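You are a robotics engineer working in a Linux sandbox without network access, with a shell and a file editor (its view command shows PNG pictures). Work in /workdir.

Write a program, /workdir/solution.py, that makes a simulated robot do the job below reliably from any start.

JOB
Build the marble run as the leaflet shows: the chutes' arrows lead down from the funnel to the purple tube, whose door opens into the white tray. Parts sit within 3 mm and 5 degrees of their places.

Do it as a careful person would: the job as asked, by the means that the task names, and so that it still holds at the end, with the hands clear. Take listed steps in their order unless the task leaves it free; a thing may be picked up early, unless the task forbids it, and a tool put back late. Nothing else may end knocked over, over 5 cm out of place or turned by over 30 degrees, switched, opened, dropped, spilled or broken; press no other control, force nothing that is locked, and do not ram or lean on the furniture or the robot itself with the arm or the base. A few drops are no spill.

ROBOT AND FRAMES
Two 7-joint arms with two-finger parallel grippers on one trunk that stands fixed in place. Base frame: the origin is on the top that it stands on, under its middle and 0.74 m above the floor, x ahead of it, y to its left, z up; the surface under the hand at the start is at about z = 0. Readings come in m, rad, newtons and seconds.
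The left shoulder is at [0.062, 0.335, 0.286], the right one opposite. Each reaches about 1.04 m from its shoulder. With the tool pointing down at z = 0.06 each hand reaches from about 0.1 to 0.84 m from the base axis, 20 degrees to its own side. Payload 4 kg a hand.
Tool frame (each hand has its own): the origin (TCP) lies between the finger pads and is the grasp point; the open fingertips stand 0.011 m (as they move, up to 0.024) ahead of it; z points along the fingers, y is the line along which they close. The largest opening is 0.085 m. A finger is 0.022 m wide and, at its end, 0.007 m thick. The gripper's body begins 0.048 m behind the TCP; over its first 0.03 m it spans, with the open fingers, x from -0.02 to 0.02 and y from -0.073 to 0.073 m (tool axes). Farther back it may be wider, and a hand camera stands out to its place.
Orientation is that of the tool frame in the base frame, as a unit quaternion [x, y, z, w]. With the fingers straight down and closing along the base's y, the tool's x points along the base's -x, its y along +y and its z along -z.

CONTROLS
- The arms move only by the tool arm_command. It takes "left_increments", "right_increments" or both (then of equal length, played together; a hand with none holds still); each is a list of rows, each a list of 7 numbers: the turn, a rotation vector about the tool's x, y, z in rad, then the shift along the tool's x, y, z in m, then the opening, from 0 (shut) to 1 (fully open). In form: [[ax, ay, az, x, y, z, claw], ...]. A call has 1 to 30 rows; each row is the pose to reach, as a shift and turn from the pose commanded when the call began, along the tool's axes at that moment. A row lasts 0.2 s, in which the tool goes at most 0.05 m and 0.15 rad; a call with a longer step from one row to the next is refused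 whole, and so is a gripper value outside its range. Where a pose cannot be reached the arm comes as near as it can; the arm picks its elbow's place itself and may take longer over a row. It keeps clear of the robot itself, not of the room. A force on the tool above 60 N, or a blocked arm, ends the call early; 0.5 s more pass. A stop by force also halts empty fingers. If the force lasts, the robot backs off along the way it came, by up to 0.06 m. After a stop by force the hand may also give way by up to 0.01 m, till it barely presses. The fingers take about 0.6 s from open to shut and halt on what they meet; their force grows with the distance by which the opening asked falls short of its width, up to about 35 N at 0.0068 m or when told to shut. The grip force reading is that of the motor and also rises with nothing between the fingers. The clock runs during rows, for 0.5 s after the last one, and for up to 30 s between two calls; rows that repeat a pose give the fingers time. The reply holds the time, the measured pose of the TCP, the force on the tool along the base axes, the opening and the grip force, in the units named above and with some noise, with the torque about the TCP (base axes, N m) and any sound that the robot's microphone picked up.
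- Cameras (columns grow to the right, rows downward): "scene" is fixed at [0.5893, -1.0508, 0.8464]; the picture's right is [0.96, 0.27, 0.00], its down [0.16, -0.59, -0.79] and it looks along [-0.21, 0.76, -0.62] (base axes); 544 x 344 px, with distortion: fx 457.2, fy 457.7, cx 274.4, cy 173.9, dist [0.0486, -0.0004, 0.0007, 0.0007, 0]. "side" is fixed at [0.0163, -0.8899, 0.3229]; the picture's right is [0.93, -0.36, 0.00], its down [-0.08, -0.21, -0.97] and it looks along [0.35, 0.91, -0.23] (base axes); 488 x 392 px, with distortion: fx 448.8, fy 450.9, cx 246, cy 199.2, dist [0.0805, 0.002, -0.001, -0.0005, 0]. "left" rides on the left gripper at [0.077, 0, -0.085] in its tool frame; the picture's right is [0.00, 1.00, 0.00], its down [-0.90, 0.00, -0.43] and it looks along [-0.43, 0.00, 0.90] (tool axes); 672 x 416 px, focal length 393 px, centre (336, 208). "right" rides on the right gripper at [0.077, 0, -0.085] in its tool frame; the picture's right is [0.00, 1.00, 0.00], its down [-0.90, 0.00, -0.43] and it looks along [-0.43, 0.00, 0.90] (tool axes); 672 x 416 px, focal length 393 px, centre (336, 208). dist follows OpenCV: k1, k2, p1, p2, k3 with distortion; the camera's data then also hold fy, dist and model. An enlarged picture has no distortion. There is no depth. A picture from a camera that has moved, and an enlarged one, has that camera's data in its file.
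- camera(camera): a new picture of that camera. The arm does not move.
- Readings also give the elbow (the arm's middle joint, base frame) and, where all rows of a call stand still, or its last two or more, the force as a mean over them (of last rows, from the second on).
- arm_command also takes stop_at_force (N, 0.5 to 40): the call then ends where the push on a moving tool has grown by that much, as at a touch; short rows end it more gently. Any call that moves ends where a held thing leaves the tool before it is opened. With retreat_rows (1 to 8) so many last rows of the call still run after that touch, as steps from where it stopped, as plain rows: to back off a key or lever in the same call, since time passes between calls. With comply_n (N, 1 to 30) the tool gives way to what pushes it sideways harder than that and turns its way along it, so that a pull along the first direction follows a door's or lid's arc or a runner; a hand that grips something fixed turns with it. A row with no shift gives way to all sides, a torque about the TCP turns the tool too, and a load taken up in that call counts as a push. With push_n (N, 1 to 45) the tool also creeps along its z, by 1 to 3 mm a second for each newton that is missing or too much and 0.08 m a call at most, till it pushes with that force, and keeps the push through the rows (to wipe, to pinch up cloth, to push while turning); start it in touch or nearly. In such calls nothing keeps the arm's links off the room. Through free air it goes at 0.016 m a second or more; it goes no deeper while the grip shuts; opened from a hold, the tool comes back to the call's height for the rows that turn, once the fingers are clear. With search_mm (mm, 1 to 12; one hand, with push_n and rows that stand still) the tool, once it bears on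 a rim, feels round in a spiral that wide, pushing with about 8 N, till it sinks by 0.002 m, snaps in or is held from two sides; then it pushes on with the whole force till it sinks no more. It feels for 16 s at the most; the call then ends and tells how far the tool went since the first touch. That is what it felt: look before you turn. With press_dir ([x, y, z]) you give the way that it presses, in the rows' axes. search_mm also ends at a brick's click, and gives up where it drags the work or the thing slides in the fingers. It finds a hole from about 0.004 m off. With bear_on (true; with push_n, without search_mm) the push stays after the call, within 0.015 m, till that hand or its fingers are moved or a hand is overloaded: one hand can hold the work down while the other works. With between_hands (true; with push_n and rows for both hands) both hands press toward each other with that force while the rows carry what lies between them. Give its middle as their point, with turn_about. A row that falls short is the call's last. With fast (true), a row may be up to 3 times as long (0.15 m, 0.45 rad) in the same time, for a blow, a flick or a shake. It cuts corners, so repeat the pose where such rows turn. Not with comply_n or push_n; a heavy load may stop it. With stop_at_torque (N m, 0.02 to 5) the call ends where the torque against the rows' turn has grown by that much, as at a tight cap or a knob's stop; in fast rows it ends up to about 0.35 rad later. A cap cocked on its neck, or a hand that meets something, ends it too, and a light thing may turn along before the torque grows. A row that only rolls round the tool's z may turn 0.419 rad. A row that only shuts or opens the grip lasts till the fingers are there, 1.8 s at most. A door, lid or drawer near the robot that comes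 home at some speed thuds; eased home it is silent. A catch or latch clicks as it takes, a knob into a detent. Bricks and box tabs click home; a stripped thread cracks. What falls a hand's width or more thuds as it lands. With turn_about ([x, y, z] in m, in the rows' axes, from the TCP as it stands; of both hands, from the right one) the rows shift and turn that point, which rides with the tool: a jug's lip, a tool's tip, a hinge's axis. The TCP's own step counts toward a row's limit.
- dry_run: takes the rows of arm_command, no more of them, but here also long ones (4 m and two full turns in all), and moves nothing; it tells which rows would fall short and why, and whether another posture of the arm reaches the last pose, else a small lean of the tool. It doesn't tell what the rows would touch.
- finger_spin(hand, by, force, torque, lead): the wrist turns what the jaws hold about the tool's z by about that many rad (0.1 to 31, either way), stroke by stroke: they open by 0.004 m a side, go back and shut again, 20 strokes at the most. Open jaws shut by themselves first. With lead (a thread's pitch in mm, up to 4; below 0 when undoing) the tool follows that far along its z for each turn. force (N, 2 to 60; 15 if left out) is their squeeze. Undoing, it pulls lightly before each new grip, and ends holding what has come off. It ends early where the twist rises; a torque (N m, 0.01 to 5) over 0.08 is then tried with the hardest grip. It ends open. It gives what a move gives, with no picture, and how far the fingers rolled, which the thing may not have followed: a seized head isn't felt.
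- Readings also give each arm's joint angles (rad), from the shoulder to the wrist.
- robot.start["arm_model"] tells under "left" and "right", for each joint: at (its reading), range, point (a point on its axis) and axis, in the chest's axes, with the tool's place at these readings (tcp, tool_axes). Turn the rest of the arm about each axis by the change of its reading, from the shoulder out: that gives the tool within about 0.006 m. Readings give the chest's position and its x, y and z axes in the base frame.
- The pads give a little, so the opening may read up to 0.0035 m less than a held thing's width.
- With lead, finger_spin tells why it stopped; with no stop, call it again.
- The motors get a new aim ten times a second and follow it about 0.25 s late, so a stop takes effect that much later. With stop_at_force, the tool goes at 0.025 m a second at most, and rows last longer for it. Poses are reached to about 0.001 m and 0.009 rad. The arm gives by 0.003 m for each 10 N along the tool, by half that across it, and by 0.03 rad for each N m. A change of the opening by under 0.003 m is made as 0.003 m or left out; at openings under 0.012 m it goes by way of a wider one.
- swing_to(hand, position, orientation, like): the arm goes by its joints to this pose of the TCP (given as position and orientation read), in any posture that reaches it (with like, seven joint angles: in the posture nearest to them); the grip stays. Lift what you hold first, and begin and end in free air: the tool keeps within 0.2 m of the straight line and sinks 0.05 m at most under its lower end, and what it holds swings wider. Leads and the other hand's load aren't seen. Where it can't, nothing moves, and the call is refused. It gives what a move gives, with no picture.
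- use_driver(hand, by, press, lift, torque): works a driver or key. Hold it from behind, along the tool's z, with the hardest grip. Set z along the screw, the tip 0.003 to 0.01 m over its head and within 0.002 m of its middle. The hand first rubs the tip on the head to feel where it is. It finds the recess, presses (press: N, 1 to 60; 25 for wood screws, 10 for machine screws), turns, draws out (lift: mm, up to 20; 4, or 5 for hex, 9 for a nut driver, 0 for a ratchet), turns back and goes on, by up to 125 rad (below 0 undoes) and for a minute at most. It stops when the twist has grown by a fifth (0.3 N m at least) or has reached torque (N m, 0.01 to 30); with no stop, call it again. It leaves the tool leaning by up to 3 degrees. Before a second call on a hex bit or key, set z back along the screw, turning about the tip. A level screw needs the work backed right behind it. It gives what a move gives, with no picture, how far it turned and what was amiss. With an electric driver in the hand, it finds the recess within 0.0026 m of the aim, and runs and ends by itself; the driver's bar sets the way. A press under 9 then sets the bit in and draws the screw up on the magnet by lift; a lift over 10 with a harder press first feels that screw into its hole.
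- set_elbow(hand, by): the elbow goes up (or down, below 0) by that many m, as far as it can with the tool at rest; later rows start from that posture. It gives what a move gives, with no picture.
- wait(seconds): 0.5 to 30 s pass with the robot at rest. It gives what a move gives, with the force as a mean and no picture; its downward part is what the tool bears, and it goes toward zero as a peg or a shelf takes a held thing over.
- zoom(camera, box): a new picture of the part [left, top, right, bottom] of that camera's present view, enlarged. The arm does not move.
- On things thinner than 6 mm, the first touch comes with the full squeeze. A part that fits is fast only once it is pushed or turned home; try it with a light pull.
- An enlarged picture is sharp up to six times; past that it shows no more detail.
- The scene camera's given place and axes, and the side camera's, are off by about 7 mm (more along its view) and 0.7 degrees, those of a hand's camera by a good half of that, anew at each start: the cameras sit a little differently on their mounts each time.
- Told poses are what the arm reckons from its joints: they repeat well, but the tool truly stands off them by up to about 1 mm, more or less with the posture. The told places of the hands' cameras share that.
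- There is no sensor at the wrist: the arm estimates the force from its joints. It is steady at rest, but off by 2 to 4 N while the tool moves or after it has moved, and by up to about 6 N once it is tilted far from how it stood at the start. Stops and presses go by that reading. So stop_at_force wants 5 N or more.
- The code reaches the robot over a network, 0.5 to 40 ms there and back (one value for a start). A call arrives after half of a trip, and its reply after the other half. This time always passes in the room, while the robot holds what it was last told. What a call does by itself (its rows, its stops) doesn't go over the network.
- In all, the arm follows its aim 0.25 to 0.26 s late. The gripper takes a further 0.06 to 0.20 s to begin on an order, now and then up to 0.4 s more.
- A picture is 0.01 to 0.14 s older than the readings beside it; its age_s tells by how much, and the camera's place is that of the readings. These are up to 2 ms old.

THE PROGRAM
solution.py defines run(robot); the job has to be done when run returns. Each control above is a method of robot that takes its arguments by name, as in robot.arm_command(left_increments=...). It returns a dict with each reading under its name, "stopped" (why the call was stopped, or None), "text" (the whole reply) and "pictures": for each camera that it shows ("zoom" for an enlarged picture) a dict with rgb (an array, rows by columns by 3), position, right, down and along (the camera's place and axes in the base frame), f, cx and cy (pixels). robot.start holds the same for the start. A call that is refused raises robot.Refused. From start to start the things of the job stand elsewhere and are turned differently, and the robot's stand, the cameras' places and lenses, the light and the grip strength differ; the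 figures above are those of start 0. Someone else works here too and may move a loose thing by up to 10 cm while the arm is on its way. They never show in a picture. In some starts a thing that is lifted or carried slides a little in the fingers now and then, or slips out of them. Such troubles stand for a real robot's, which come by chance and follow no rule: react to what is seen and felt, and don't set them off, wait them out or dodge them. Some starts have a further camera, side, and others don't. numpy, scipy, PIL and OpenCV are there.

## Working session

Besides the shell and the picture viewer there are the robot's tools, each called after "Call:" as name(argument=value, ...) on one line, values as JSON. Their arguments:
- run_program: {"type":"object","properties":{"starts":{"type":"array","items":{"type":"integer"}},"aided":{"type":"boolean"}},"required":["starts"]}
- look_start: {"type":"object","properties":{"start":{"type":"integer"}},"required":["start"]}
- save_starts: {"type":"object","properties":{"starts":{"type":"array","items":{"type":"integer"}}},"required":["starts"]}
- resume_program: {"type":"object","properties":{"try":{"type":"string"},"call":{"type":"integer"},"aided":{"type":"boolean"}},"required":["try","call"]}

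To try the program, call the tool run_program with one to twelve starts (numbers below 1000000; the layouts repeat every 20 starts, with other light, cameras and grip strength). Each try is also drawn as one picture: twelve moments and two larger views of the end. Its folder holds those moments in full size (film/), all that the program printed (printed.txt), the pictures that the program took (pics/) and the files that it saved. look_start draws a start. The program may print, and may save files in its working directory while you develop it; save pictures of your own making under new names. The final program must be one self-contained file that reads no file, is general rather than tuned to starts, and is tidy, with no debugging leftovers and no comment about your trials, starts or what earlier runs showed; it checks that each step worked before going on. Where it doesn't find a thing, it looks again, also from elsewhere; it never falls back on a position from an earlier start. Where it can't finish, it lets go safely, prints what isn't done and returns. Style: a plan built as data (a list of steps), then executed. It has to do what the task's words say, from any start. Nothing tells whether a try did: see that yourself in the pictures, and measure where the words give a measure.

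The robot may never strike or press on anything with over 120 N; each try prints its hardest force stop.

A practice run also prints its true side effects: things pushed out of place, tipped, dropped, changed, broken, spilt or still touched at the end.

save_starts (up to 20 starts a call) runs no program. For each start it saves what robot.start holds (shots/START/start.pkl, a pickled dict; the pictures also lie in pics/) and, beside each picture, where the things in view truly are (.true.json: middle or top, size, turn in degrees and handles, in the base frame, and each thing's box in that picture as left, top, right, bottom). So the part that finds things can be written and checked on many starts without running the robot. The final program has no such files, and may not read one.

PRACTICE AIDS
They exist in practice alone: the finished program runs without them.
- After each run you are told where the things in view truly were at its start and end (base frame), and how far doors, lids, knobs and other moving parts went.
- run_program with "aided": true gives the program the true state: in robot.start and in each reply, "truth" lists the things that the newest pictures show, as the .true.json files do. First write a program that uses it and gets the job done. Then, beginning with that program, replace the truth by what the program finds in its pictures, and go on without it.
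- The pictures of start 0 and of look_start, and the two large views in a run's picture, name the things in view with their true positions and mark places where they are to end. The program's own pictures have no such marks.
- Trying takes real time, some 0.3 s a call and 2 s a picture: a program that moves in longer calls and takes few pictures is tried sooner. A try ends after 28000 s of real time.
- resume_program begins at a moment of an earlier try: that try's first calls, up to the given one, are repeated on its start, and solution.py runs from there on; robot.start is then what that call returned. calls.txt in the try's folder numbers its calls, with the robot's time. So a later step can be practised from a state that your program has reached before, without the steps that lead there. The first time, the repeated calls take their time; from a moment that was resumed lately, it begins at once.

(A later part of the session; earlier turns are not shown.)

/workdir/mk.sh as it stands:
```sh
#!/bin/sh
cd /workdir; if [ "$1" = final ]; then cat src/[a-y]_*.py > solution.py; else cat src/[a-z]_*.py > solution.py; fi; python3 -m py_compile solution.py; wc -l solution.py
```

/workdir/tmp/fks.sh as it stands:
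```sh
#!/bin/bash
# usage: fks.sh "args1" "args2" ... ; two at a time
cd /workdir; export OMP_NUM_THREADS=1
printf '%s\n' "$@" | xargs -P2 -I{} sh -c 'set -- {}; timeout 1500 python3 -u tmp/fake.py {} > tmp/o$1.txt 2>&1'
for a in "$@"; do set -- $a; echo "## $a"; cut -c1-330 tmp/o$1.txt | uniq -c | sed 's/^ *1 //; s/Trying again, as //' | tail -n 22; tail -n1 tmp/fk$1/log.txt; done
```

```bash
cd /workdir && cat src/f_bench.py
```

```text
# ---------------------------------------------------------------------------- the table and moving over it

CARRY = 0.115  # clears what stands about on the table
MIDDLE = np.array([0.33, 0.0])  # where both hands reach well
PLAIN = 0.56  # the share of a stray part's edges that has to be seen
ACROSS = np.arange(-0.8, 0.8, 0.01)
# Views as x, distance to the arm's own side, z and tilt.
SURVEY = [(0.44, 0.26, 0.40, 0.2), (0.42, 0.04, 0.40, 0.3), (0.34, 0.15, 0.36, -0.1)]
WIDER_SURVEY = [(0.40, 0.50, 0.38, 0.2), (0.32, 0.38, 0.34, -0.1), (0.50, 0.14, 0.40, 0.4), (0.28, 0.0, 0.34, 0.0)]
# Views of the sockets as the tool's roll, its height over them and its shift to the side.
CALIBRATION = [(0, 0.2, 0.0), (-1.2, 0.13, -0.06), (-2.4, 0.13, 0.05), (2.4, 0.13, -0.05), (1.2, 0.13, 0.06)]


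class Bench:
    """The two arms and what they know about the table."""

    def __init__(self, robot):
        self.robot = robot
        self.arms = [Arm(robot, "left"), Arm(robot, "right")]
        self.room, self.depths = {arm: 0.43 for arm in self.arms}, np.full(len(ACROSS), 0.45)
        self.base, self.shots, self.failed_grips, self.last_put = None, [], [], np.zeros(3)
        self.done, self.rounds, self.tower_top = [], Counter(), SOCKET_TOP
        self.sightings = {step.kind: [] for step in PLAN}

    def other(self, arm):
        return self.arms[arm is self.arms[0]]

    def goal(self, step):
        ends = np.array([(*SOCKETS[column], SOCKET_TOP - SPIGOT + LEVEL * step.level) for column in step.columns])
        facing = ends[1] - ends[0] if len(ends) == 2 else -Y
        return Body(step.kind, self.base.pose @ pose(turn(Z, heading(facing)), ends.mean(0)))

    def next_step(self, kind=None):
        return next(step for step in PLAN if step not in self.done and kind in (None, step.kind))

    @property
    def built(self):
        return [self.goal(step) for step in self.done]

    def above(self, step):
        """The steps whose parts rest on this one's, directly or not."""
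        stack = [step]
        for other in PLAN:
            if other in self.done and any(carries(lower, other) for lower in stack):
                stack.append(other)
        return stack[1:]

    def open_columns(self, step):
        return [column for column in step.columns if not any(column in other.columns for other in self.above(step))]

    @property
    def loose(self):
        return [sighting.body for sightings in self.sightings.values() for sighting in sightings]

    @property
    def wanted(self):
        held = Counter(arm.load.kind for arm in self.arms if arm.load)
        return Counter(step.kind for step in PLAN if step not in self.done) - held

    def neighbours(self, body):
        """All loose parts but this one."""
        return [other for other in self.loose if other.kind != body.kind or other.distance(body.middle) > 0.01]

    def beside_tower(self, points):
        """Distance from the tower as seen from above."""
        if not self.base:
            return np.ones(points.shape[:-1])
        columns = apply(self.base.pose, BASE.axes)[:, :2]
        return np.min([segment_distance(points[..., :2], *pair)
                       for pair in itertools.combinations(columns, 2)], 0) - TUBE.radius

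    def surroundings(self, points):
        """Distance from the robot's own posts, the leaflet on its stand and the walls."""
        x, y, z = np.moveaxis(points, -1, 0)
        gaps = [np.hypot(np.maximum(x + 0.4 * np.maximum(z - 0.08, 0), 0), y) - 0.055,
                np.minimum(np.interp(y, ACROSS, self.depths) + 0.55 * z, self.depths.min() + 0.17) - x]
        for arm in self.arms:
            gaps += [length(points[..., :2] - arm.shoulder[:2]) - 0.055, self.room[arm] - 0.01 - arm.sign * y]
        return np.min(gaps, 0)

    def clearance(self, points, bodies=()):
        """How near points that come from above get to the surroundings, the base, the tower and the bodies."""
        gaps = np.minimum(self.surroundings(points), 0.03)
        for body in [self.base, *self.built, *bodies]:
            lifted = np.maximum(points, (-1, -1, body.middle[2]))
            near = length(lifted - body.middle) < body.shape.reach + gaps
            if near.any():
                gaps[near] = np.minimum(gaps[near], body.distance(lifted[near]))
        return gaps

    def doubt(self, points):
        """0 for points that were seen in front of bare table, 1 for those only seen in front of something."""
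        free, seen = np.zeros((2,) + points.shape[:-1], bool)
        for shot in self.shots:
            pixels = shot.project(points)
            free |= lookup(shot.mask("table"), pixels, False)
            seen |= lookup(shot.clear, pixels, False)
        free |= (np.abs(apply(inverse(self.base.pose), points)[..., :2]) < PLATE_HALF).all(-1)
        return np.where(free, 0, np.where(seen, 1, 0.1))

    def strain(self, arm, tools):
        """What speaks against the arm being at these poses; infinite where it can't be there."""
        joints, leeway, other = arm.posture(tools), arm.leeway(tools), self.other(arm)
        elbow = arm.sign * arm.shoulder[1] - UPPER_ARM * np.sin(joints[..., 1]) * np.sin(joints[..., 0])
        wrist = arm.shoulder + arm.wrist(tools)
        hand = np.stack([tools[..., :2, 3], wrist[..., :2]])
        column, parked = other.shoulder[:2], self.parking(other)[:2, 3] - (0.03, 0)
        apart = np.min([length(hand - parked) - 0.18,
                        np.maximum(segment_distance(hand, column, parked) - 0.18, 0.56 - wrist[..., 2])], (0, 1))
        apart = np.min([apart, self.surroundings(wrist) - 0.07, self.room[arm] - 0.08 - elbow], 0)
        possible = (leeway > 0.05) & (apart > 0) & (np.abs(joints[..., 0]) < 1.9)
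        costs = [0.6 - 2 * leeway, 0.9 - joints[..., 3], -joints[..., 1], 1 - apart / 0.05]
        return np.where(possible, np.maximum(costs, 0).sum(0), np.inf)

    def parking(self, arm):
        return pose(pointing(0, 0.2), (0.42, arm.sign * min(0.52, self.room[arm] - 0.17), 0.40))

    def parked(self, arm):
        return length((arm.pose - self.parking(arm))[:3, 3]) < 0.01

    def travel(self, arm, target):
        """Parks the other arm, and goes up, over all that is in the way and down to the target."""
        other = self.other(arm)
        if not self.parked(other):
            self.fly(other, self.parking(other))
        self.fly(arm, target)

    def flight(self, arm, target):
        """The clearest of several ways to the target, raised over the table and the tower."""
        points = np.vstack([gripper_points(round(arm.width, 3))] + ([arm.load.corners] if arm.load else []))
        flights, over_tower = [], max(CARRY, self.tower_top + (0.024 if arm.load else 0.055))
        for detour, turning in itertools.product((0, 0.4), ((0, 1), (0, 0.5), (0.5, 1), (0.3, 0.7))):
            tools = arm.arc(target, turning)
            tools[:, :2, 3] += detour * np.hanning(len(tools))[:, None] * (MIDDLE - tools[:, :2, 3])
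            swept = np.array([apply(tool, points) for tool in tools])
            floor = np.where(self.beside_tower(swept) < 0.025, over_tower, CARRY)
            needed = tools[:, 2, 3] + np.maximum((floor - swept[..., 2]).max(1), 0)
            needed = np.minimum(np.maximum.accumulate(needed), np.maximum.accumulate(needed[::-1])[::-1])
            rise = ndimage.maximum_filter1d(needed, 3) - tools[:, 2, 3]
            tools[:, 2, 3] += rise
            gaps = self.surroundings(swept + rise[:, None, None] * Z).min(1)
            risk = np.maximum(1 - gaps / 0.025, 0) ** 2 + np.maximum(1 - arm.leeway(tools) / 0.1, 0) ** 2
            flights.append((risk.sum() + detour + 0.5 * (1 - np.ptp(turning)), tools))
            if not risk.any():
                break
        return min(flights, key=lambda flight: flight[0])[1]

    def fly(self, arm, target):
        for _ in range(3):
            stopped = arm.move(*self.flight(arm, target), target, rest=1)
            if stopped:
                raise Trouble(f"the {arm.side} arm stopped on its way: {stopped}")
            arm.raise_elbow()
            miss = inverse(arm.pose) @ target
            if length(miss[:3, 3]) < 0.005 and length(rotation_vector(miss)) < 0.04:
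                return
        raise Trouble(f"the {arm.side} arm did not get where it was sent")

    def wake(self):
        """Brings both arms up and into the posture that all later moves start from."""
        for arm in self.arms:
            x, y, _ = arm.pose[:3, 3]
            arm.move(pose(arm.pose[:3, :3], (min(x, 0.44), y, 0.40)))
        for arm in self.arms:
            try:
                arm.swing(self.parking(arm))
            except Trouble:
                arm.raise_elbow()
                self.fly(arm, self.parking(arm))

    def pictures(self, views):
        """Pictures from these views, first with the arm that is already out."""
        for arm in sorted(self.arms, key=self.parked):
            for x, aside, z, tilt in views:
                self.travel(arm, pose(pointing(0, tilt), (x, arm.sign * min(aside, self.room[arm] - 0.17), z)))
                yield arm, arm.look()

    def measure_room(self, shots):
        """How far the bare table reaches to each side, and ahead up to the leaflet."""
        ahead = np.arange(0.05, 0.75, 0.01)
        places = grid(ahead, ACROSS, [0])[:, :, 0]
        bare, seen = np.sum([[lookup(mask & shot.clear, shot.project(places))
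                              for mask in (grown(shot.mask("table"), -2), True)] for shot in shots], 0)
        strips = bare[ahead < 0.55].sum(0) > 5 + 0.2 * seen[ahead < 0.55].sum(0)
        self.room = {arm: (arm.sign * ACROSS[strips]).max(initial=0.43) for arm in self.arms}
        farthest = np.where(bare, ahead[:, None], 0.45).max(0)
        leaflet = np.percentile(farthest[np.abs(ACROSS - 0.05) < 0.35], 25)
        self.depths = np.maximum(ndimage.minimum_filter1d(farthest, 5), leaflet)

    def locate_base(self, shots):
        plate = find_plate(shots)
        if plate is None:
            return False
        ways = freedom([X * 0.014, Y * 0.014, Z * 0.004], [Z * 0.06])
        rankings = []
        for body in (Body("wooden base", plate).spun(yaw) for yaw in (0, np.pi)):
            best_shots = sorted(shots, key=lambda shot: -shot.sees(body.corners).mean())[:3]
            tower = [part.moved(body.pose @ inverse(self.base.pose)) for part in self.built]
            fits = [fit(shot, body, ways, tower) for shot in best_shots]
            rankings.append(sorted(fits, key=lambda found: -found.support))
        found = max(rankings, key=lambda fits: sum(support for _, support in fits))[0]
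        if found.support > 0.45:
            self.base = found.body.moved(pose(place=-Z * found.body.pose[2, 3]))
        return found.support > 0.45

    def socket_rays(self, arm):
        """Looks at the sockets from all round. Gives told camera poses, sockets and rays in camera axes."""
        middle = apply(self.base.pose, BASE.axes.mean(0) + Z * SOCKET_TOP)
        outward = unit((middle - arm.shoulder) * (1, 1, 0))
        area = apply(self.base.pose, np.vstack([circle(0.035, SOCKET_TOP, 12) + axis for axis in BASE.axes]))
        for roll, height, aside in CALIBRATION:
            axes = pointing(heading(outward) + roll)
            pushes = np.linspace(-0.12, 0.12, 25)
            tools = np.array([pose(axes, middle + axes @ (0, aside, -height) + outward * push) for push in pushes])
            self.travel(arm, tools[np.argmin(self.strain(arm, tools) + 10 * np.abs(pushes))])
            shot = arm.look(area)
            base = fit(shot, self.base, freedom([X * 0.02, Y * 0.02, Z * 0.01], [Z * 0.06])).body
            for axis in BASE.axes:
                socket = Body("wooden socket", base.pose @ pose(place=axis))
                socket, support = fit(shot, socket, freedom([X * 0.002, Y * 0.002]))
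                if support > 0.6 and shot.sees(socket.corners).mean() > 0.8:
                    ray = apply(inverse(shot.pose), apply(socket.pose, Z * SOCKET_TOP))
                    yield shot.told, axis + Z * SOCKET_TOP, unit(ray)

    def calibrate(self, arm):
        """Finds how the camera sits on its mount, together with the base's exact place."""
        rays = list(self.socket_rays(arm))

        def unpack(values):
            return (pose(turn(values[3:6], 1), values[:3]),
                    self.base.pose @ pose(turn(Z, values[8]), (*values[6:8], 0)))

        def misses(values):
            mount, base = unpack(values)
            gaps = [np.cross(apply(inverse(told @ mount) @ base, socket), ray) / MM for told, socket, ray in rays]
            return np.concatenate(gaps + [values[:6] * 40, values[6:]])

        while len(rays) >= 9:
            solved = least_squares(misses, np.zeros(9), loss="soft_l1", f_scale=0.4)
            off = length(solved.fun[:-9].reshape(-1, 3))
            if off.max() < 1.5:
                arm.mount, self.base.pose = unpack(solved.x)
                return
            del rays[off.argmax()]
        raise Trouble(f"the views of the sockets from the {arm.side} hand do not agree")

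    def absorb(self, shot):
        """Updates the loose parts from the picture, and gives those that it shows."""
        self.shots = self.shots[:6] + self.shots[6:][-9:] + [shot]
        wanted, fresh = self.wanted, []
        for kind, known in self.sightings.items():
            found = detect(shot, kind, self.base, self.built) if wanted[kind] else []
            kept = [old._replace(mark=old.mark - 0.004) for old in known if not gone(shot, old.body)]
            self.sightings[kind] = distinct(found + kept)[:wanted[kind]]
            fresh += found
        return fresh

    def get_bearings(self):
        views = list(self.pictures(SURVEY))
        self.measure_room([shot for _, shot in views])
        if not self.locate_base([shot for _, shot in views]):
            views += self.pictures(WIDER_SURVEY)
            if not self.locate_base([shot for _, shot in views]):
                raise Trouble("the base is not to be seen")
        for arm in self.arms[::-1]:
            self.calibrate(arm)
        for arm, shot in views:
            shot.remount(arm.mount)
            self.absorb(shot)

    def forget(self, body):
        self.sightings[body.kind] = [sighting for sighting in self.sightings[body.kind]
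                                     if length(sighting.body.middle - body.middle) > 0.025]

    def lookout(self, first, point, yaw):
        """An arm and a pose from which it has a close, slanting view of the point, about from that side."""
        options = grid([0, -0.4, 0.4, -0.9, 0.9, -1.6, 1.6, 3.1], [0, -0.15, 0.15, -0.3, 0.3, -0.5],
                       [0, -0.03, 0.04, 0.08], [0, 0.05, 0.1, 0.16]).reshape(-1, 4)
        spot = np.array([*point[:2], max(CARRY + 0.025, point[2] + 0.1)])
        tools = np.array([pose(pointing(yaw + more, tilt), spot + turn(Z, yaw + more) @ (0.03 + ahead, 0, up))
                          for more, tilt, ahead, up in options])
        for arm in (first, self.other(first)):
            costs = np.abs(options) @ (1, 2, 10, 8) + self.strain(arm, tools)
            for index in np.argsort(costs)[:np.isfinite(costs).sum()]:
                if self.clearance(apply(tools[index], gripper_points(WIDEST))).min() > 0.018:
                    return arm, tools[index]
        raise Trouble("no hand can get a close look at the part")

    def handier(self, point):
        return min(self.arms, key=lambda arm: abs(length((point - arm.shoulder)[:2]) - 0.42))

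    def pictures_round(self, point):
        first = self.handier(point)
        for aside in (-2.5, -1.25, 0, 1.25, 2.5):
            arm, view = self.lookout(first, point, heading(point - first.shoulder) + aside)
            arm.claw = 1.0
            self.travel(arm, view)
            yield arm, arm.look()

    def standing(self, kind):
        """The sightings of this kind that plainly stand on the table."""
        return [sighting for sighting in self.sightings[kind] if sighting.mark > 0.72 and sighting.body.stands]

    def note(self, body, turned=False):
        self.sightings[body.kind].insert(0, Sighting(body, 0.75, turned or body.round, 1.0))

    def track_down(self, kind, shots, known):
        """Looks from all round at places with more of the part's colour than is explained. Gives the part or None."""
        places = grid(np.arange(0, 0.7, 0.01), ACROSS, np.arange(0.008, self.tower_top + 0.06, 0.01))
        likely = (self.surroundings(places) > -0.02) & ((places[..., 2] < 0.05) | (self.beside_tower(places) < 0.04))

        def votes(shots):
            return likely * ndimage.gaussian_filter(colour_votes(shots, places, kind.split()[0], known), 0.8)

        for _ in range(3):
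            if votes(shots).max() < 0.5:
                break
            spot = places.reshape(-1, 3)[votes(shots).argmax()]
            close = [shot for _, shot in self.pictures_round(spot)]
            shots = shots + close
            near = votes(shots) * (length(places - spot) < 2 * SHAPES[kind.split()[1]].reach)
            body, support = sight_jointly(close, kind, places[near >= 0.6 * near.max()].mean(0), known)
            if support > PLAIN:
                return body
            likely &= length(places - spot) > 0.03
        return None

    def account_for(self, kind):
        """Looks about, farther and farther, if a loose part of this kind is missing."""
        if len(self.sightings[kind]) >= self.wanted[kind]:
            return
        strays = [sighting for sighting in self.sightings[kind] if not sighting.body.stands]
        shots, tower = [], apply(self.base.pose, BASE.axes.mean(0) + Z * self.tower_top)
        for pictures in (self.pictures(SURVEY), self.pictures_round(tower), self.pictures(WIDER_SURVEY)):
            for _, shot in pictures:
                shots.append(shot)
                self.absorb(shot)
                if len(self.standing(kind)) >= self.wanted[kind]:
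                    return
            sure = distinct(self.standing(kind) + strays)
            others = [body for body in self.loose if body.kind != kind] + [sighting.body for sighting in sure]
            body = self.track_down(kind, shots, [self.base, *self.built, *others])
            if body:
                self.sightings[kind] = sure
                self.note(body)
                return

    def examine(self, body):
        """Looks from all round at a part that may lie or lean in any way, and gives it as it is now."""
        shots = [shot for _, shot in self.pictures_round(body.middle)]
        self.forget(body)
        alike = self.sightings[body.kind]
        for shot in shots[::2]:
            self.absorb(shot)
        self.sightings[body.kind] = alike
        known = [self.base, *self.built, *self.neighbours(body)]
        seen, support = sight_jointly(shots, body.kind, body.middle, known, [body])
        if support < PLAIN:
            raise Trouble(f"the {body.kind} is not plain to see where it lay")
        self.note(seen)
        return seen
```

```bash
cd /workdir && cat src/g_plan.py src/z_dev.py
```

```text
# ---------------------------------------------------------------------------- choosing grasps

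# Width between the fingers, height of the gripped point, and how far the fingertips reach past it.
HOLDS = {"tube": (0.036, 0.030, 0.014), "chute": (0.026, 0.022, 0.012),
         "roof": (0.036, 0.0145, 0.005), "funnel": (0.0565, 0.032, 0.012)}
TILTS = np.radians([0, 12, -12, 24, -24, 36, -36, 45, -45, 54, 62])
PLAY = 0.012  # how much wider than a part the fingers open
HOVER = 0.068
Grasp = namedtuple("Grasp", "arm tool width body goals final cost", defaults=(False, 0.0))


def hovers(tools):
    """The two poses over each tool pose from which the camera sees past the fingers to the seat."""
    above = shifted(tools, Z * HOVER)
    above[..., :2, 3] -= tools[..., :2, 2] * np.where(tools[..., 2:3, 0] > 0, 0.12, 0.05)
    return np.array([above @ pose(place=Y * aside) for aside in (-0.068, 0.068)])


def overhead(tools, final):
    """The poses that the hand takes over these, to build a part in or else just to set it down."""
    return hovers(tools) if final else [shifted(tools, Z * CARRY)]


def across_grips(body, yaws):
    """Those tool axes, each with its tilt, whose fingers close square to the part's axis."""
    options = [(pointing(yaw, tilt), abs(tilt)) for yaw, tilt in itertools.product(yaws, TILTS)]
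    return [(axes, tilt) for axes, tilt in options if abs(axes[:, 1] @ body.pose[:3, 2]) < 0.2]


def side_grips(body, final):
    """Grips on the part's sides: tool axes, the fingertips' place, the width and how awkward it is."""
    width, height, full = HOLDS[body.form]
    door_in_view = final and body.shape is EXIT
    if door_in_view:
        yaws = heading(-body.pose[:, 0]) + np.linspace(-0.5, 0.5, 5)
    elif body.form == "chute":
        yaws = [] if body.fallen else heading(body.pose[:, 0]) + YAWS[::12]
    else:
        yaws = heading(body.pose[:, 2]) + YAWS
    floor = body.corners[:, 2].min() + (0.003 if body.fallen else 0.0095)
    depths = [full] if final or body.stands else [full, 0.003, 0, -0.003]
    for (axes, tilt), (shallow, past) in itertools.product(across_grips(body, yaws), enumerate(depths)):
        tip = apply(body.pose, Z * height) + axes[:, 2] * past
        tip[2] = max(tip[2], floor + 0.011 * np.sin(tilt))
        yield axes, tip, width, 2 * tilt + 1.5 * shallow + 3 * door_in_view * (axes[:, 1] @ body.pose[:3, 0]) ** 2


def end_grips(chute):
    """Grips on a chute's mouth or spigot. With these it can also be rolled over."""
    yaw = heading(chute.pose[:, 2 if np.sin(chute.lean) > 0.2 else 1])
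    for end, (axes, tilt) in itertools.product(CHUTE.axes, across_grips(chute, yaw + YAWS[::12])):
        *aside, up = axes[:, 2] @ chute.pose[:3, :3]
        slant = 0.011 * length(aside)
        width, height = (0.036, 0.033 + slant) if up < 0.1 else (0.0294, 0.007 - slant)
        yield axes, apply(chute.pose, end + (*np.multiply(aside, 0.009), height)), width, 1 + 2 * tilt


def lengthwise_grips(body):
    """Grips on both ends of a round part that lies."""
    along = unit(body.pose[:3, 2] * (1, 1, 0))
    extent = (body.corners - body.middle) @ along
    middle = body.middle + along * (extent.min() + extent.max()) / 2
    for aside, tilt in itertools.product((-1, 1), TILTS):
        axes = pointing(heading(along) + aside * np.pi / 2, tilt)
        drop = middle[2] - body.corners[:, 2].min() - 0.004 - 0.011 * abs(np.sin(tilt))
        yield axes, middle + axes[:, 2] * drop / np.cos(tilt), np.ptp(extent), 2 + 2 * abs(tilt)


def grips(body, final=True):
    """Tool poses, widths and costs of the part's grips. A final grip is one with which it can be built in."""
    found = list(side_grips(body, final))
    if body.form == "chute" and not final:
        found += end_grips(body)
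    if body.form != "chute" and np.sin(body.lean) > 0.65:
        found += lengthwise_grips(body)
    rows = [(pose(axes, tip - axes[:, 2] * fingertip(width)), width, cost) for axes, tip, width, cost in found]
    return [np.array(column) for column in zip(*rows)]


def cheapest(costs, surcharge, limit=np.inf):
    """The lowest cost plus surcharge under the limit, and its index. Surcharges are worked out on demand."""
    lowest, best = np.inf, None
    for index in np.argsort(costs):
        if costs[index] >= min(lowest, limit):
            break
        total = costs[index] + surcharge(index)
        if total < min(lowest, limit):
            lowest, best = total, index
    return lowest, best


class Planner(Bench):
    def goal_poses(self, step):
        goal = self.goal(step)
        return np.array([goal.spun(yaw).pose for yaw in (YAWS if goal.round else [0])])

    def crowding(self, tool, width, bodies, wish=0.001):
        """What speaks against the open hand being there; infinite where it would hit something."""
        local = gripper_points(width + PLAY)
        points = apply(tool, local)
        margins = 0.1 * np.clip(length(local) - 0.04, 0, 0.08)
        gap = (self.clearance(points, bodies) - margins).min()
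        if gap < 0.001 or (points[:, 2] - margins).min() < 0.002:
            return np.inf
        low = points[points[:, 2] < CARRY][::3]
        wider = low + 0.008 * unit((low - tool[:3, 3]) * (1, 1, 0))
        return 3 * max(0, 1 - gap / wish) ** 2 + self.doubt(np.vstack([low, wider])).sum() / 25

    def placing_crowding(self, tool, width, bodies, final):
        points = gripper_points(width + PLAY)
        gap = min(self.surroundings(apply(above, points)).min() for above in overhead(tool, final))
        return self.crowding(tool, width, bodies, 0.001 if final else 0.01) if gap > 0.008 else np.inf

    def placing_strain(self, arm, tools, start, final=True):
        roll = np.abs(arm.posture(tools)[..., 6] - arm.posture(start)[..., None, 6])
        lean = np.arccos(np.clip(-tools[..., 2, 2], -1, 1))
        costs = self.strain(arm, np.array([tools, *overhead(tools, final)])).max(0) + 0.08 * roll + 0.5 * lean
        return np.where((lean < 1.1) & (np.abs(tools[..., 2, 1]) < 0.25), costs, np.inf)

    def best_goal(self, grasp):
        """The best of the grasp's goals; or None."""
        arm, tool, width, body, goals, final, _ = grasp
        tools, others = goals @ inverse(body.pose) @ tool, self.neighbours(body)
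        _, index = cheapest(self.placing_strain(arm, tools, tool, final),
                            lambda index: self.placing_crowding(tools[index], width, others, final))
        return None if index is None else goals[index]

    def arms_grasp(self, arm, body, others, goals, final, limit):
        tools, widths, costs = grips(body, final)
        costs += self.strain(arm, np.array([tools, shifted(tools, Z * CARRY)])).max(0)
        costs += 0.08 * np.abs(arm.posture(tools)[:, 6] - arm.joints[6]) + length(body.middle - arm.pose[:3, 3])
        for change in (inverse(tool) @ tools for tool in self.failed_grips):
            costs += 2 * (length(change[:, :3, 3]) < 0.02) * (change[:, 1, 1] * change[:, 2, 2]) ** 8
        tools, widths, costs = (column[costs < limit] for column in (tools, widths, costs))

        def surcharge(index):
            taking = self.crowding(tools[index], widths[index], others, 0.015)
            setting, _ = cheapest(strains[index] - strains[index].min() + taking,
                                  lambda goal: self.placing_crowding(placing[index, goal], widths[index], others, final))
            return setting

        placing = goals @ (inverse(body.pose) @ tools)[:, None]
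        strains = self.placing_strain(arm, placing, tools, final)
        cost, index = cheapest(costs + strains.min(1, initial=np.inf), surcharge, limit)
        return None if index is None else Grasp(arm, tools[index], widths[index], body, goals, final, cost)

    def best_grasp(self, bodies, goals, final=True, origin=None):
        """The best way to take one of the bodies so that the same arm can set it at one of the goals; or None.

        If the bodies are places that a part has yet to be brought to, the origin is that part."""
        best = None
        for body, arm in itertools.product(bodies, self.arms):
            others = self.neighbours(origin or body)
            best = self.arms_grasp(arm, body, others, goals, final, best.cost if best else np.inf) or best
        return best

    def free_poses(self, body, roll):
        """Poses in which the part could rest on bare table with room around it."""
        cell, corner = 0.01, np.array([0, -0.5, 0])
        places = corner + grid(np.arange(65), np.arange(105), [0.5])[:, :, 0] * cell
        bare = ~ndimage.binary_opening(self.doubt(places) > 0, np.ones((2, 2)))
        bare &= self.clearance(places, self.neighbours(body)) > 0
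        room = ndimage.distance_transform_edt(bare).T * cell
        dice = np.random.default_rng(0)
        spots = dice.uniform((0.12, -0.35, -np.pi), (self.depths.min() - 0.04, 0.45, np.pi), (1500, 3))
        sides = (1, -1) if body.form == "chute" else (1,)
        rests = itertools.cycle([resting(body.kind, side * roll, 0, (0, 0, 0)).pose for side in sides])
        poses = np.array([pose(turn(Z, yaw), (x, y, 0)) @ next(rests) for x, y, yaw in spots])
        outlines = np.array([apply(rest, body.shape.corners) for rest in poses])
        gaps = lookup(room, (outlines - corner)[..., :2] / cell).min(1)
        order = np.argsort(0.05 * length(spots[:, :2] - MIDDLE) - np.minimum(gaps, 0.05))
        return poses[order[gaps[order] > 0.015][:80]]

    def stopovers(self, body, roll, goals):
        """Places on the table from which the part, resting that way, is best taken to a goal, and what that costs."""
        rests = self.free_poses(body, roll)
        onward = [self.best_grasp([Body(body.kind, rest)], goals, roll == 0, body) for rest in rests]
        costs = np.array([grasp.cost if grasp else np.inf for grasp in onward])
        order, lowest = np.argsort(costs, kind="stable")[:30], costs.min(initial=np.inf)
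        return rests[order[costs[order] <= lowest + 0.8]], lowest

    def covered(self, body):
        """Whether another part is in the way of lifting this one."""
        raised = body.corners + Z * np.arange(0.025, 0.2, 0.012)[:, None, None]
        return any(part.distance(raised).min() < -0.001 for part in self.built + self.neighbours(body))

    def route(self, body, goals, astray=False):
        """The first grasp on the part's way to one of the goals; or None.

        Where no arm can do it well in one go, the part is set down in between, and a fallen
        part is turned a quarter toward upright each time."""
        if astray and self.covered(body):
            return None
        best = None if astray else self.best_grasp([body], goals)
        for roll in [0, np.pi / 2, body.lean] if body.fallen else [0]:
            if best and (best.cost < (4.5 if roll else 2.6) or length(body.middle - self.last_put) < 0.03):
                break
            goals, onward = self.stopovers(body, roll, goals)
            spins = YAWS[::3] if body.fallen and body.form != "chute" else [0]
            rests = np.vstack([goals @ pose(turn(Z, spin)) for spin in spins])
            grasp = self.best_grasp([body], rests, final=False)
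            if grasp and not (best and best.cost < grasp.cost + onward + 0.4):
                best = grasp
        return best




import time as _time, traceback as _tb
np.set_printoptions(precision=2, suppress=True, linewidth=200)
_LOG = open('log.txt', 'w'); _S = {'n': 0, 't': 0, 'pics': 0}
def log(*a): print('[%d %.0f]' % (_S['n'], _S['t']), *a, file=_LOG, flush=True)
def _wrap(cls, name, after=None, before=None):
    old = getattr(cls, name)
    def new(self, *a, **k):
        b = before(self, *a, **k) if before else None
        try: r = old(self, *a, **k)
        except Trouble as e:
            if not getattr(e, 'logged', 0): log('TROUBLE', name, e); e.logged = 1
            raise
        if after: after(self, r, b, *a, **k)
        return r
    setattr(cls, name, new)
def _b(b): return '%s %s yaw %.1f lean %.1f' % (b.kind, (b.middle / MM).round(1), np.degrees(heading(b.pose[:, 0])), np.degrees(b.lean))
_fit = fit; _V = [False]
def fit(shot, body, ways, others=()):
    r = _fit(shot, body, ways, others)
    if _tb.extract_stack(limit=2)[0].name not in ('sight', 'socket_rays', '<genexpr>'):
        log('    fit', body.kind, 'd(tool)', (r.body.pose - body.pose)[:3, 3] @ shot.tool[:3, :3] / MM, 'r', np.degrees(rotation_vector(r.body.pose @ inverse(body.pose)) @ shot.tool[:3, :3]), 'sup %.2f' % r.support)
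    return r
_wrap(Bench, 'calibrate', lambda s, r, b, arm: log('cal', arm.side, arm.mount[:3, 3] / MM, rotation_vector(arm.mount) * 1e3, _b(s.base), list(s.room.values())))
_ls = least_squares
def least_squares(*a, **k):
    r = _ls(*a, **k); log('RAYS', (len(r.fun) - 9) // 3, 'max %.2f' % length(r.fun[:-9].reshape(-1, 3)).max()); return r
_wrap(Bench, 'get_bearings', lambda s, r, b: [log('  ', _b(x.body), '%.2f' % x.mark, x.turned) for v in s.sightings.values() for x in v])
_wrap(Bench, 'fly'); _wrap(Bench, 'account_for', lambda s, r, b, k: b and log('  found', [(_b(x.body), round(float(x.mark), 2)) for x in s.sightings[k]]), lambda s, k: len(s.sightings[k]) < s.wanted[k] and (log('SEARCH', k) or 1))
_wrap(Builder, 'advance', before=lambda s, step: log('=====', step))
_wrap(Builder, 'set_aside', lambda s, r, b, body: log('ASIDE', _b(body), r)); _wrap(Builder, 'rescue', before=lambda s, b: log('RESCUE', _b(b))); _wrap(Builder, 'make_room', before=lambda s, b: log('ROOM', _b(b))); _wrap(Builder, 'place'); _wrap(Builder, 'recover', before=lambda s, *a: log('RECOVER')); _wrap(Builder, 'sits', lambda s, r, b, step: log('  SITS', step.kind, r))
_wrap(Builder, 'door_askew', lambda s, r, b: log('  DOOR %.1f' % np.degrees(r)))
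_best = best_of
def best_of(fits):
    fits = list(fits); r = _best(fits)
    if _tb.extract_stack(limit=2)[0].name != 'sight' and len(fits) > 1: log('    best', ' '.join('%.2f' % f.support for f in fits), _b(r.body))
    return r
_wrap(Builder, 'locate_base', lambda s, r, b, shots: log('BASE', r, s.base and _b(s.base)))
_wrap(Builder, 'inspect', lambda s, r, b, body, arm, yaw: log('inspect', arm.side, _b(body), '->', r and (_b(r), [round(float(x.mark), 2) for x in s.sightings[r.kind] if x.body is r])))
_wrap(Builder, 'take', lambda s, r, b, g: log('picked w', g.arm.width), lambda s, g: log('pick', g.arm.side, 'cost %.2f' % g.cost, 'yaw %.0f tilt %.0f' % (np.degrees(heading(g.tool[:, 0])), np.degrees(np.arcsin(g.tool[2, 0]))), '' if g.final else 'via w %.0f tip %s' % (g.width / MM, (apply(inverse(g.body.pose) @ g.tool, Z * fingertip(g.width)) / MM).round())))
_wrap(Builder, 'put_down', lambda s, r, b, arm, *a: log('PUT', _b(s.sightings[b][0].body), 'tilt %.0f' % np.degrees(np.arcsin(arm.pose[2, 0]))), lambda s, arm, *a: arm.load.kind)
_wrap(Builder, 'regard_load', lambda s, r, b, arm, *a: log('  load', arm.load.pose[:3, 3] / MM, np.degrees(arm.load.pose[:2, 2]), 'SLID' if np.abs(apply(arm.load.pose, b.shape.corners) - apply(b.pose, b.shape.corners)).max() > .003 else ''), lambda s, arm, *a: arm.load)
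_wrap(Builder, 'locate', lambda s, r, b, arm, tool, marks: log('  seat' if any(x.name == 'measure_seat' for x in _tb.extract_stack()) else '  CHECK', None if r is None else r.ravel() / MM))
def _ins0(s, arm, seat, *a): _V[0] = (seat,)
def _ins1(s, r, b, arm, seat, *a): tool = _V[0][0] @ inverse(arm.load.pose); _V[0] = False; log('  INSERT', (arm.pose - tool)[:3, 3] @ tool[:3, :3] / MM)
_wrap(Builder, 'insert', _ins1, _ins0)
_wrap(Builder, 'release', before=lambda *a: _V.__setitem__(0, False))
_CAM = pose(np.column_stack([Y, turn(Y, -0.4445) @ -X, turn(Y, -0.4445) @ Z]), (0.0768, 0, -0.0848))
def _tag(s, r, b, *a): r.tag = (_S['n'], s.side, s.width); D = inverse(s.pose) @ r.told @ inverse(_CAM); log('      cam', s.side, D[:3, 3] / MM, rotation_vector(D) * 1e3, 'settled', (s.pose - b)[:3, 3] @ b[:3, :3] / MM)
_wrap(Arm, 'look', _tag, lambda s, *a: s.pose)
import pickle as _pk
_sj = sight_jointly
def sight_jointly(shots, kind, spot, known, g=()):
    r = _sj(shots, kind, spot, known, g); log('STRAY', _b(r.body), '%.2f' % r.support, 'spot', spot / MM)
    _pk.dump(([x.tag for x in shots], kind, spot, [(b.kind, b.pose) for b in known], r.body.pose, r.support), open('stray_%d.pkl' % _S['n'], 'wb'))
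    return r
_INJ = {'p': 0.0, 'left': None, 'dice': None}
def _arm_drop(s, g):
    if _INJ['dice'] is None: _INJ['dice'] = np.random.default_rng(int(abs(g.arm.mount[0, 3]) * 1e9))
    _INJ['left'] = int(_INJ['dice'].integers(5, 32)) if g.final and _INJ['dice'].random() < _INJ['p'] else None
    _INJ['arm'] = g.arm
_wrap(Builder, 'take', before=_arm_drop)
def _inject(v, kw):
    key = _INJ['arm'].side + '_increments'; rows = kw[key]; k = _INJ['left']
    if k >= len(rows): _INJ['left'] -= len(rows); return v(**kw)
    _INJ['left'] = None; claw = rows[0][6]
    o = v(**{key: (rows[:k] + [r[:6] + [min(1, claw + 0.15)] for r in (rows + rows[-1:] * 3)[k:k + 3]])[:30]})
    _S['n'] += 1; o = v(**{key: [[0] * 6 + [claw]] * 2}); o['stopped'] = 'the held thing left the tool'
    log('DROP', _INJ['arm'].load.kind, o[_INJ['arm'].side + '_position']); return o
def _cmd(s, r, b, tools, **k):
    if _V[0] and s.load: log('    cmd', (s.carried.pose - _V[0][0])[:3, 3] @ s.pose[:3, :3] / MM, 'f', s.force, 'search' if 'search_mm' in k else 'push' if 'push_n' in k else '', (r or '')[29:70])
    elif r: log('    STOP', s.side, r, s.pose[:3, 3], s.force, s.width, s.joints)
_wrap(Arm, 'command', _cmd)
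class _Robot:
    def __init__(s, r): s.r = r
    def __getattr__(s, k):
        v = getattr(s.r, k)
        if k in ('start', 'Refused'): return v
        def call(**kw):
            _S['n'] += 1; o = _inject(v, kw) if k == 'arm_command' and _INJ['left'] is not None and _INJ['arm'].load and _INJ['arm'].claw * WIDEST < _INJ['arm'].load_width and len(kw) == 1 else v(**kw); _S['t'] = o.get('clock', _S['t']); _S['pics'] += len(o['pictures'])
            if 'sound' in o['text'] or 'heard' in o['text']: log('SOUND', [l for l in o['text'].split('\n') if 'sound' in l or 'heard' in l])
            return o
        return call
_run = run
def run(robot):
    t = _time.time()
    try: _run(_Robot(robot))
    finally: log('END real %.0f cpu %.0f pics %d' % (_time.time() - t, _time.process_time(), _S['pics']))
```

```bash
cd /workdir && cat src/h_build.py
```

```text
# ---------------------------------------------------------------------------- building

ROUNDS = 30  # of look, act and check that one step may take
SEATED = 0.0023
DOOR_TURNS = np.linspace(-0.28, 0.28, 9)
DOOR_TOLERANCE = np.radians(3)


class Displaced(Trouble):
    """The base or the tower is not as it was."""


def crossing(eyes, points):
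    """The point nearest to the rays from the eyes through the points, and how far it is from them."""
    across = [np.eye(3) - np.outer(ray, ray) for ray in unit(np.subtract(points, eyes))]
    point = np.linalg.solve(sum(across), sum(a @ eye for a, eye in zip(across, eyes)))
    return point, length(across[0] @ (point - eyes[0]))


def top_of(body):
    return apply(body.pose, Z * body.shape.rims[0, 0])


class Builder(Planner):
    def choose(self, kind, goals):
        """Which part of the kind to go for, with which arm and from which side."""
        bodies = [body.spun(spin) for body, _, turned, _ in self.sightings[kind]
                  for spin in ([0] if turned else YAWS[::12 if body.form == "chute" else 4])]
        if not bodies:
            raise Trouble(f"no {kind} is to be seen")
        grasp = self.best_grasp(bodies, goals)
        if grasp:
            return grasp.body, grasp.arm, heading(grasp.tool[:, 0])
        arm = self.handier(bodies[0].middle)
        return bodies[0], arm, heading(bodies[0].middle - arm.shoulder)

    def inspect(self, body, arm, yaw):
        """Looks closely, from side after side, until the part's pose is plain."""
        for aside in (0, 2.1, -2.1, -1.05, 1.05, 3.1):
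            arm, view = self.lookout(arm, body.middle, yaw + aside)
            arm.claw = (HOLDS[body.form][0] + PLAY) / WIDEST
            self.travel(arm, view)
            self.forget(body)
            found = [sighting for sighting in self.absorb(arm.look())
                     if sighting.body.kind == body.kind and length(sighting.body.middle - body.middle) < 0.025]
            if not found:
                break
            body, mark, turned, _ = found[0]
            if mark > 0.75 and not body.stands:
                raise Trouble(f"the {body.kind} does not stand on the table")
            if mark > 0.65 and turned:
                return body
        else:
            self.set_aside(body)
        raise Trouble(f"the {body.kind} is not plain to see where it was")

    def approach(self, grasp):
        grasp.arm.claw = (grasp.width + PLAY) / WIDEST
        self.travel(grasp.arm, shifted(grasp.tool, Z * 0.05))

    def aimed(self, grasp):
        """Goes right over the part, and gives the grasp corrected by a last look."""
        self.approach(grasp)
        body, shot = grasp.body, grasp.arm.look()
        spin = [Z * 0.05] if body.form == "chute" or np.sin(body.lean) > 0.4 else []
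        seen, support = fit(shot, body, freedom([X * 0.006, Y * 0.006], spin), [self.base, *self.built])
        self.forget(body)
        if support < 0.45 or gone(shot, seen):
            raise Trouble(f"the {body.kind} is no longer where it was")
        return grasp._replace(tool=seen.pose @ inverse(body.pose) @ grasp.tool, body=seen)

    def take(self, grasp):
        arm, tool, width, body, *_ = grasp
        self.failed_grips.append(tool)
        if arm.move(shifted(tool, Z * 0.042), tool, speed=0.025, stop_at_force=8):
            raise Trouble(f"the hand met something on its way down to the {body.kind}")
        arm.grip(width - 0.009)
        arm.load, arm.load_width = body.moved(inverse(arm.pose)), width
        if not arm.holding:
            raise Trouble(f"the fingers did not close on the {body.kind} as they should")
        if arm.move(shifted(tool, Z * 0.06), speed=0.08) or not arm.holding:
            raise Trouble(f"the {body.kind} did not come up with the hand")
        self.failed_grips.pop()

    def regard_load(self, arm):
        """Measures how the part sits in the fingers now."""
        shot = arm.look(apply(arm.carried.pose, arm.load.shape.corners * 1.3 - Z * 0.006))
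        held = arm.load.moved(shot.tool)
        across, axis = shot.tool[:3, 1], held.pose[:3, 2]
        spin = [axis * {CHUTE: 0.006, EXIT: 0.05}[held.shape]] if not held.round else []

        def sliding(by, tipping):
            return freedom([np.cross(across, Z) * (0.0025 + by), across * 0.002, Z * by], [across * tipping] + spin)

        unslid = best_of(fit(shot, held.spun(yaw), sliding(0.0007, 0.006))
                         for yaw in (DOOR_TURNS if held.shape is EXIT else [0]))
        lower = [unslid.body.moved(pose(place=-Z * drop)) for drop in np.arange(0, 0.016, 0.003)]
        lower.append(fit(shot, lower[2], sliding(0.012, 0.35)).body)
        slid = [fit(shot, body, sliding(0.002, 0.07)) for body in lower]
        found = best_of([unslid] + [Fit(body, support - 0.04 - 0.4 * angle_between(body.pose[:3, 2], axis))
                                    for body, support in slid if body.apart(unslid.body) > 0.001])
        if found.support < 0.42:
            raise Trouble(f"the {held.kind} is not to be seen in the fingers")
        arm.load = found.body.moved(inverse(shot.tool))

    def release(self, arm):
        arm.grip(min(WIDEST, arm.width + PLAY))
        arm.load = None
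        arm.move(shifted(arm.pose, Z * HOVER), speed=0.08)

    def put_down(self, arm, goals=None):
        """Sets the held part on the table, at one of the goals if it can, else wherever there is room."""
        held = arm.carried
        grasp = functools.partial(Grasp, arm, arm.pose, arm.load_width, held)
        goal = None if goals is None else self.best_goal(grasp(goals))
        for roll in (0, np.pi / 2, held.lean):
            if goal is None:
                goal = self.best_goal(grasp(self.free_poses(held, roll)))
        if goal is None:
            raise Trouble(f"there is no room to put the {held.kind} down")
        self.travel(arm, shifted(goal @ inverse(arm.load.pose), Z * 0.055))
        with contextlib.suppress(Trouble):
            self.regard_load(arm)
        tool = goal @ inverse(arm.load.pose)
        if not arm.move(shifted(tool, Z * 0.045), shifted(tool, Z * 0.006), speed=0.025, stop_at_force=8):
            arm.move(shifted(tool, -Z * 0.002), speed=0.008, stop_at_force=5)
        self.release(arm)
        self.note(Body(held.kind, goal), turned=not held.fallen)
        self.last_put = apply(goal, held.shape.middle)

    def locate(self, arm, tool, marks):
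        """Looks from two sides over the tool pose. Gives how far each mark's top is from its place; or None."""
        arm.claw, eyes, tops = 0.2, [], []
        for view in sorted(hovers(tool), key=lambda view: length((view - arm.pose)[:3, 3])):
            if not eyes:
                self.travel(arm, view)
            elif arm.move(view, speed=0.12, rest=1):
                raise Trouble("the hand stopped over the tower")
            shot = arm.look(np.vstack([top_of(mark) + circle(mark.shape.radius + 0.025, 0, 12) for mark in marks]))
            fits = [fit(shot, mark, freedom([X * 0.009, Y * 0.009]),
                        [body for body in self.built if body.pose[2, 3] > mark.pose[2, 3] + 0.01]) for mark in marks]
            if min(support for _, support in fits) < 0.5:
                return None
            eyes.append(shot.eye)
            tops.append([top_of(mark) for mark, _ in fits])
        tops, gaps = zip(*(crossing(eyes, points) for points in zip(*tops)))
        return np.subtract(tops, [top_of(mark) for mark in marks]) if max(gaps) < 0.001 else None

    def top_mark(self, column, level):
        """What stands on top of the column when it is built up to below that level."""
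        below = [self.goal(step) for step in self.done if step.level == level - 1 and column in step.columns]
        if below and below[0].form in ("roof", "funnel"):
            return below[0]
        kind, height = (f"{below[0].colour} rim", below[0].pose[2, 3]) if below else ("wooden socket", 0)
        return Body(kind, self.base.pose @ pose(place=(*SOCKETS[column], height)))

    def viewpoints(self, step):
        """For each hand, the nearer first, a tool pose over which it can look at the step's place."""
        body = self.goal(step)
        tools, _, costs = grips(body)
        for arm in sorted(self.arms, key=lambda arm: length(arm.pose[:3, 3] - body.middle)):
            total = costs + self.placing_strain(arm, tools, arm.pose)
            if np.isfinite(total.min()):
                yield arm, tools[total.argmin()]

    def measure_seat(self, step, grasp):
        """Gives the goal pose as the rims under it really stand, and moves the base's pose along."""
        goal, rims = self.best_goal(grasp), [self.top_mark(column, step.level) for column in step.columns]
        views = itertools.chain([(grasp.arm, goal @ inverse(grasp.body.pose) @ grasp.tool)], self.viewpoints(step))
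        for arm, tool in views:
            offsets = self.locate(arm, tool, rims)
            if offsets is not None and np.abs(offsets[:, 2]).max() < 0.0035:
                twist = np.cross(goal[:3, 0], offsets[-1] - offsets[0])[2] / SPAN
                change = shifted(about(goal[:3, 3], turn(Z, twist)), offsets.mean(0) * (1, 1, 0))
                self.base = self.base.moved(change)
                return shifted(change @ goal, Z * offsets[:, 2].mean() / 2)
        raise Displaced(f"the seat of the {step.kind} is not where it was")

    def home(self, arm, seat, within):
        """Whether the held part is down in its seat, also if it has slid in the fingers since the last look."""
        if not arm.holding:
            raise Trouble(f"the {arm.load.kind} left the fingers over its seat")
        if (arm.carried.pose - seat)[2, 3] >= within:
            self.regard_load(arm)
        return (arm.carried.pose - seat)[2, 3] < within

    def insert(self, arm, seat):
        """Lowers the part into its seat. Where it catches on the rim, pushes, and then feels round for the seat."""
        self.regard_load(arm)
        if arm.carried.lean > 0.2:
            raise Trouble(f"the {arm.load.kind} has turned too far in the fingers")
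        tool = seat @ inverse(arm.load.pose)
        if not arm.move(shifted(tool, Z * 0.022), shifted(tool, Z * 0.011), speed=0.03, rest=1):
            arm.move(shifted(tool, Z * 0.009), shifted(tool, -Z * 0.002), speed=0.006, stop_at_force=5)
        if self.home(arm, seat, SEATED):
            return
        for feeling in ({}, {"search_mm": 2}, {"search_mm": 3}):
            arm.command([arm.pose] * (2 if feeling else 8), push_n=8, press_dir=(-arm.pose[2, :3]).tolist(), **feeling)
            if self.home(arm, seat, SPIGOT / 2):
                return
        raise Trouble(f"the {arm.load.kind} did not go into its seat")

    def place(self, arm, seat):
        """Sets the held part in its seat. One that slips out right over it may well have landed there."""
        try:
            self.travel(arm, shifted(seat @ inverse(arm.load.pose), Z * 0.04))
            self.insert(arm, seat)
        except Trouble:
            arm.move(shifted(arm.pose, Z * 0.01))
            if arm.holding or length((arm.carried.pose - seat)[:2, 3]) > 0.015:
                raise
        self.release(arm)

    def sits(self, step):
        """Whether the step's part is seen in its place, by the nearer hand or else by the other."""
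        marks = [self.top_mark(column, step.level + 1) for column in self.open_columns(step)]
        for arm, tool in self.viewpoints(step):
            offsets = self.locate(arm, tool, marks)
            if offsets is not None and (np.abs(offsets) < (0.004, 0.004, SEATED)).all():
                return True
        return False

    def door_askew(self):
        """How far the purple tube's door is seen to be turned away from the tray."""
        tube = next(body for body in self.built if body.shape is EXIT)
        arm, view = self.lookout(min(self.arms, key=self.parked), tube.middle, heading(tube.pose[:, 0]))
        arm.claw = 1.0
        self.travel(arm, view)
        shot = arm.look(tube.middle + circle(0.035, 0, 12))
        others = [self.base] + [body for body in self.built if body.shape is not EXIT]
        ways = freedom([X * 0.004, Y * 0.004, Z * 0.001], [Z * 0.05])
        seen, support = best_of(fit(shot, tube.spun(yaw), ways, others) for yaw in DOOR_TURNS)
        return angle_between(seen.pose[:3, 0], tube.pose[:3, 0]) if support > 0.5 else 0.0

    def set_aside(self, body):
        """Moves a loose or built part, as it stands or lies, to a free place. Tells whether a hand could."""
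        before, self.done = self.done, [step for step in self.done if not self.goal(step).coincides(body)]
        rests = self.free_poses(body, body.lean)
        grasp = None if self.covered(body) else self.best_grasp([body], rests, final=False)
        if grasp is None:
            self.done = before
        else:
            self.hand_on(body, grasp)
        return grasp is not None

    def confirm(self, step):
        """Checks a built part. Its step is to be done again if it doesn't sit or has turned the door."""
        if not self.sits(step):
            for old in [step, *self.above(step)]:
                self.done.remove(old)
                self.note(self.goal(old))
        elif "tray" in self.open_columns(step) and step.level < 2 and self.door_askew() > DOOR_TOLERANCE:
            for old in [PLAN[0], *self.above(PLAN[0])][::-1]:
                if not self.set_aside(self.goal(old)):
                    raise Trouble(f"the door is askew and no hand can take the {old.kind} off again")
        return step in self.done

    def review(self):
        """Checks the top of each column; what is wrong further down shows there too."""
        tops = [step for step in self.done if self.open_columns(step)]
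        return all([step in self.done and self.confirm(step) for step in tops])

    def make_room(self, body):
        """Moves the nearest loose part away from the body, or else takes a part off the tower."""
        def gap(other):
            return other.distance(np.maximum(body.corners, (-1, -1, other.middle[2]))).min()

        others = sorted((other for other in self.neighbours(body) if gap(other) < 0.02), key=gap)
        if self.by_tower(body):
            others += sorted((self.goal(step) for step in self.done if not self.above(step)), key=gap)
        if not any(self.set_aside(other) for other in others):
            raise Trouble(f"no hand can take the {body.kind} where it is")

    def by_tower(self, body):
        return self.beside_tower(body.corners).min() < 0.05

    def hand_on(self, body, grasp):
        """Brings the part to where it can be taken better, or first makes room if there is no grasp."""
        if grasp is None:
            self.make_room(body)
        else:
            self.take(self.aimed(grasp))
            self.put_down(grasp.arm, grasp.goals)

    def rescue(self, body):
        """Deals with a part that does not stand on the table. It may turn out to sit in its place."""
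        body = self.examine(body)
        pending = [step for step in PLAN if step not in self.done]
        seated = [step for step in pending
                  if self.goal(step).coincides(body) and not any(carries(lower, step) for lower in pending)]
        if seated:
            self.forget(body)
            self.done += seated
        elif not body.stands:
            self.hand_on(body, self.route(body, self.goal_poses(self.next_step(body.kind)), astray=True))

    def build_in(self, step, grasp):
        seat = self.measure_seat(step, grasp)
        self.take(self.aimed(grasp))
        self.place(grasp.arm, seat)
        self.done.append(step)
        self.tower_top = max(self.tower_top, SOCKET_TOP + LEVEL * (step.level + 1))
        if not (self.confirm(step) if len(self.done) < len(PLAN) else self.review()):
            raise Displaced("a part does not sit as it should")

    def advance(self, step):
        """Builds the step's part in, or does the next thing that has to be done before."""
        for kind in dict.fromkeys(begun.kind for begun in self.rounds):
            self.account_for(kind)
        strays = [body for body in self.loose if not body.stands and (body.kind == step.kind or self.by_tower(body))]
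        if strays:
            self.rescue(max(strays, key=lambda body: body.middle[2]))
            return
        goals = self.goal_poses(step)
        body = self.inspect(*self.choose(step.kind, goals))
        grasp = self.route(body, goals)
        if grasp and grasp.final:
            self.build_in(step, grasp)
        else:
            self.hand_on(body, grasp)

    def let_go(self):
        """Lifts the hands clear, and puts down what they still hold."""
        for arm in self.arms:
            if arm.holding:
                arm.move(shifted(arm.pose, Z * 0.03), speed=0.08)
            if arm.holding:
                self.put_down(arm)
            elif arm.load or arm.pose[2, 3] < 0.35:
                self.release(arm)

    def recover(self, trouble):
        """Gets into a state from which the step can be tried again."""
        dropped = any(arm.load and not arm.holding and self.by_tower(arm.carried) for arm in self.arms)
        self.let_go()
        if isinstance(trouble, Displaced) and not self.locate_base([shot for _, shot in self.pictures(SURVEY)]):
            raise Displaced("the base is not to be seen")
        if dropped or isinstance(trouble, Displaced):
            self.review()

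    def prepare(self):
        for count in itertools.count(1):
            try:
                self.wake()
                return self.get_bearings()
            except Trouble as trouble:
                if count == 3:
                    raise
                print(f"Looking again, as {trouble}.")

    def build(self):
        pending = None
        while len(self.done) < len(PLAN):
            step = self.next_step()
            self.rounds[step] += 1
            if self.rounds[step] > ROUNDS:
                raise Trouble(f"the {step.kind} has been tried too often")
            try:
                trouble, pending = pending, None
                if trouble:
                    self.recover(trouble)
                else:
                    self.advance(step)
            except Trouble as trouble:
                print(f"Trying again, as {trouble}.")
                pending = trouble

    def stand_back(self):
        with contextlib.suppress(Trouble):
            self.let_go()
        for arm in self.arms:
            with contextlib.suppress(Trouble):
                self.fly(arm, self.parking(arm))


def run(robot):
    builder = Builder(robot)
    try:
        builder.prepare()
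        builder.build()
    except Trouble as trouble:
        print(f"Giving up, as {trouble}.")
    builder.stand_back()
    for step in PLAN:
        if step not in builder.done:
            print(f"Not done: the {step.kind} on level {step.level + 1}, over the {' and '.join(step.columns)} socket.")
    if len(builder.done) == len(PLAN):
        print("The marble run is built.")
```

```bash
cd /workdir && ./mk.sh && timeout 560 tmp/fks.sh "5 p=0.3 near=0.6 seed=3" "0 p=0.15 twist=4 shove=7"
```

```text
2025 solution.py
```

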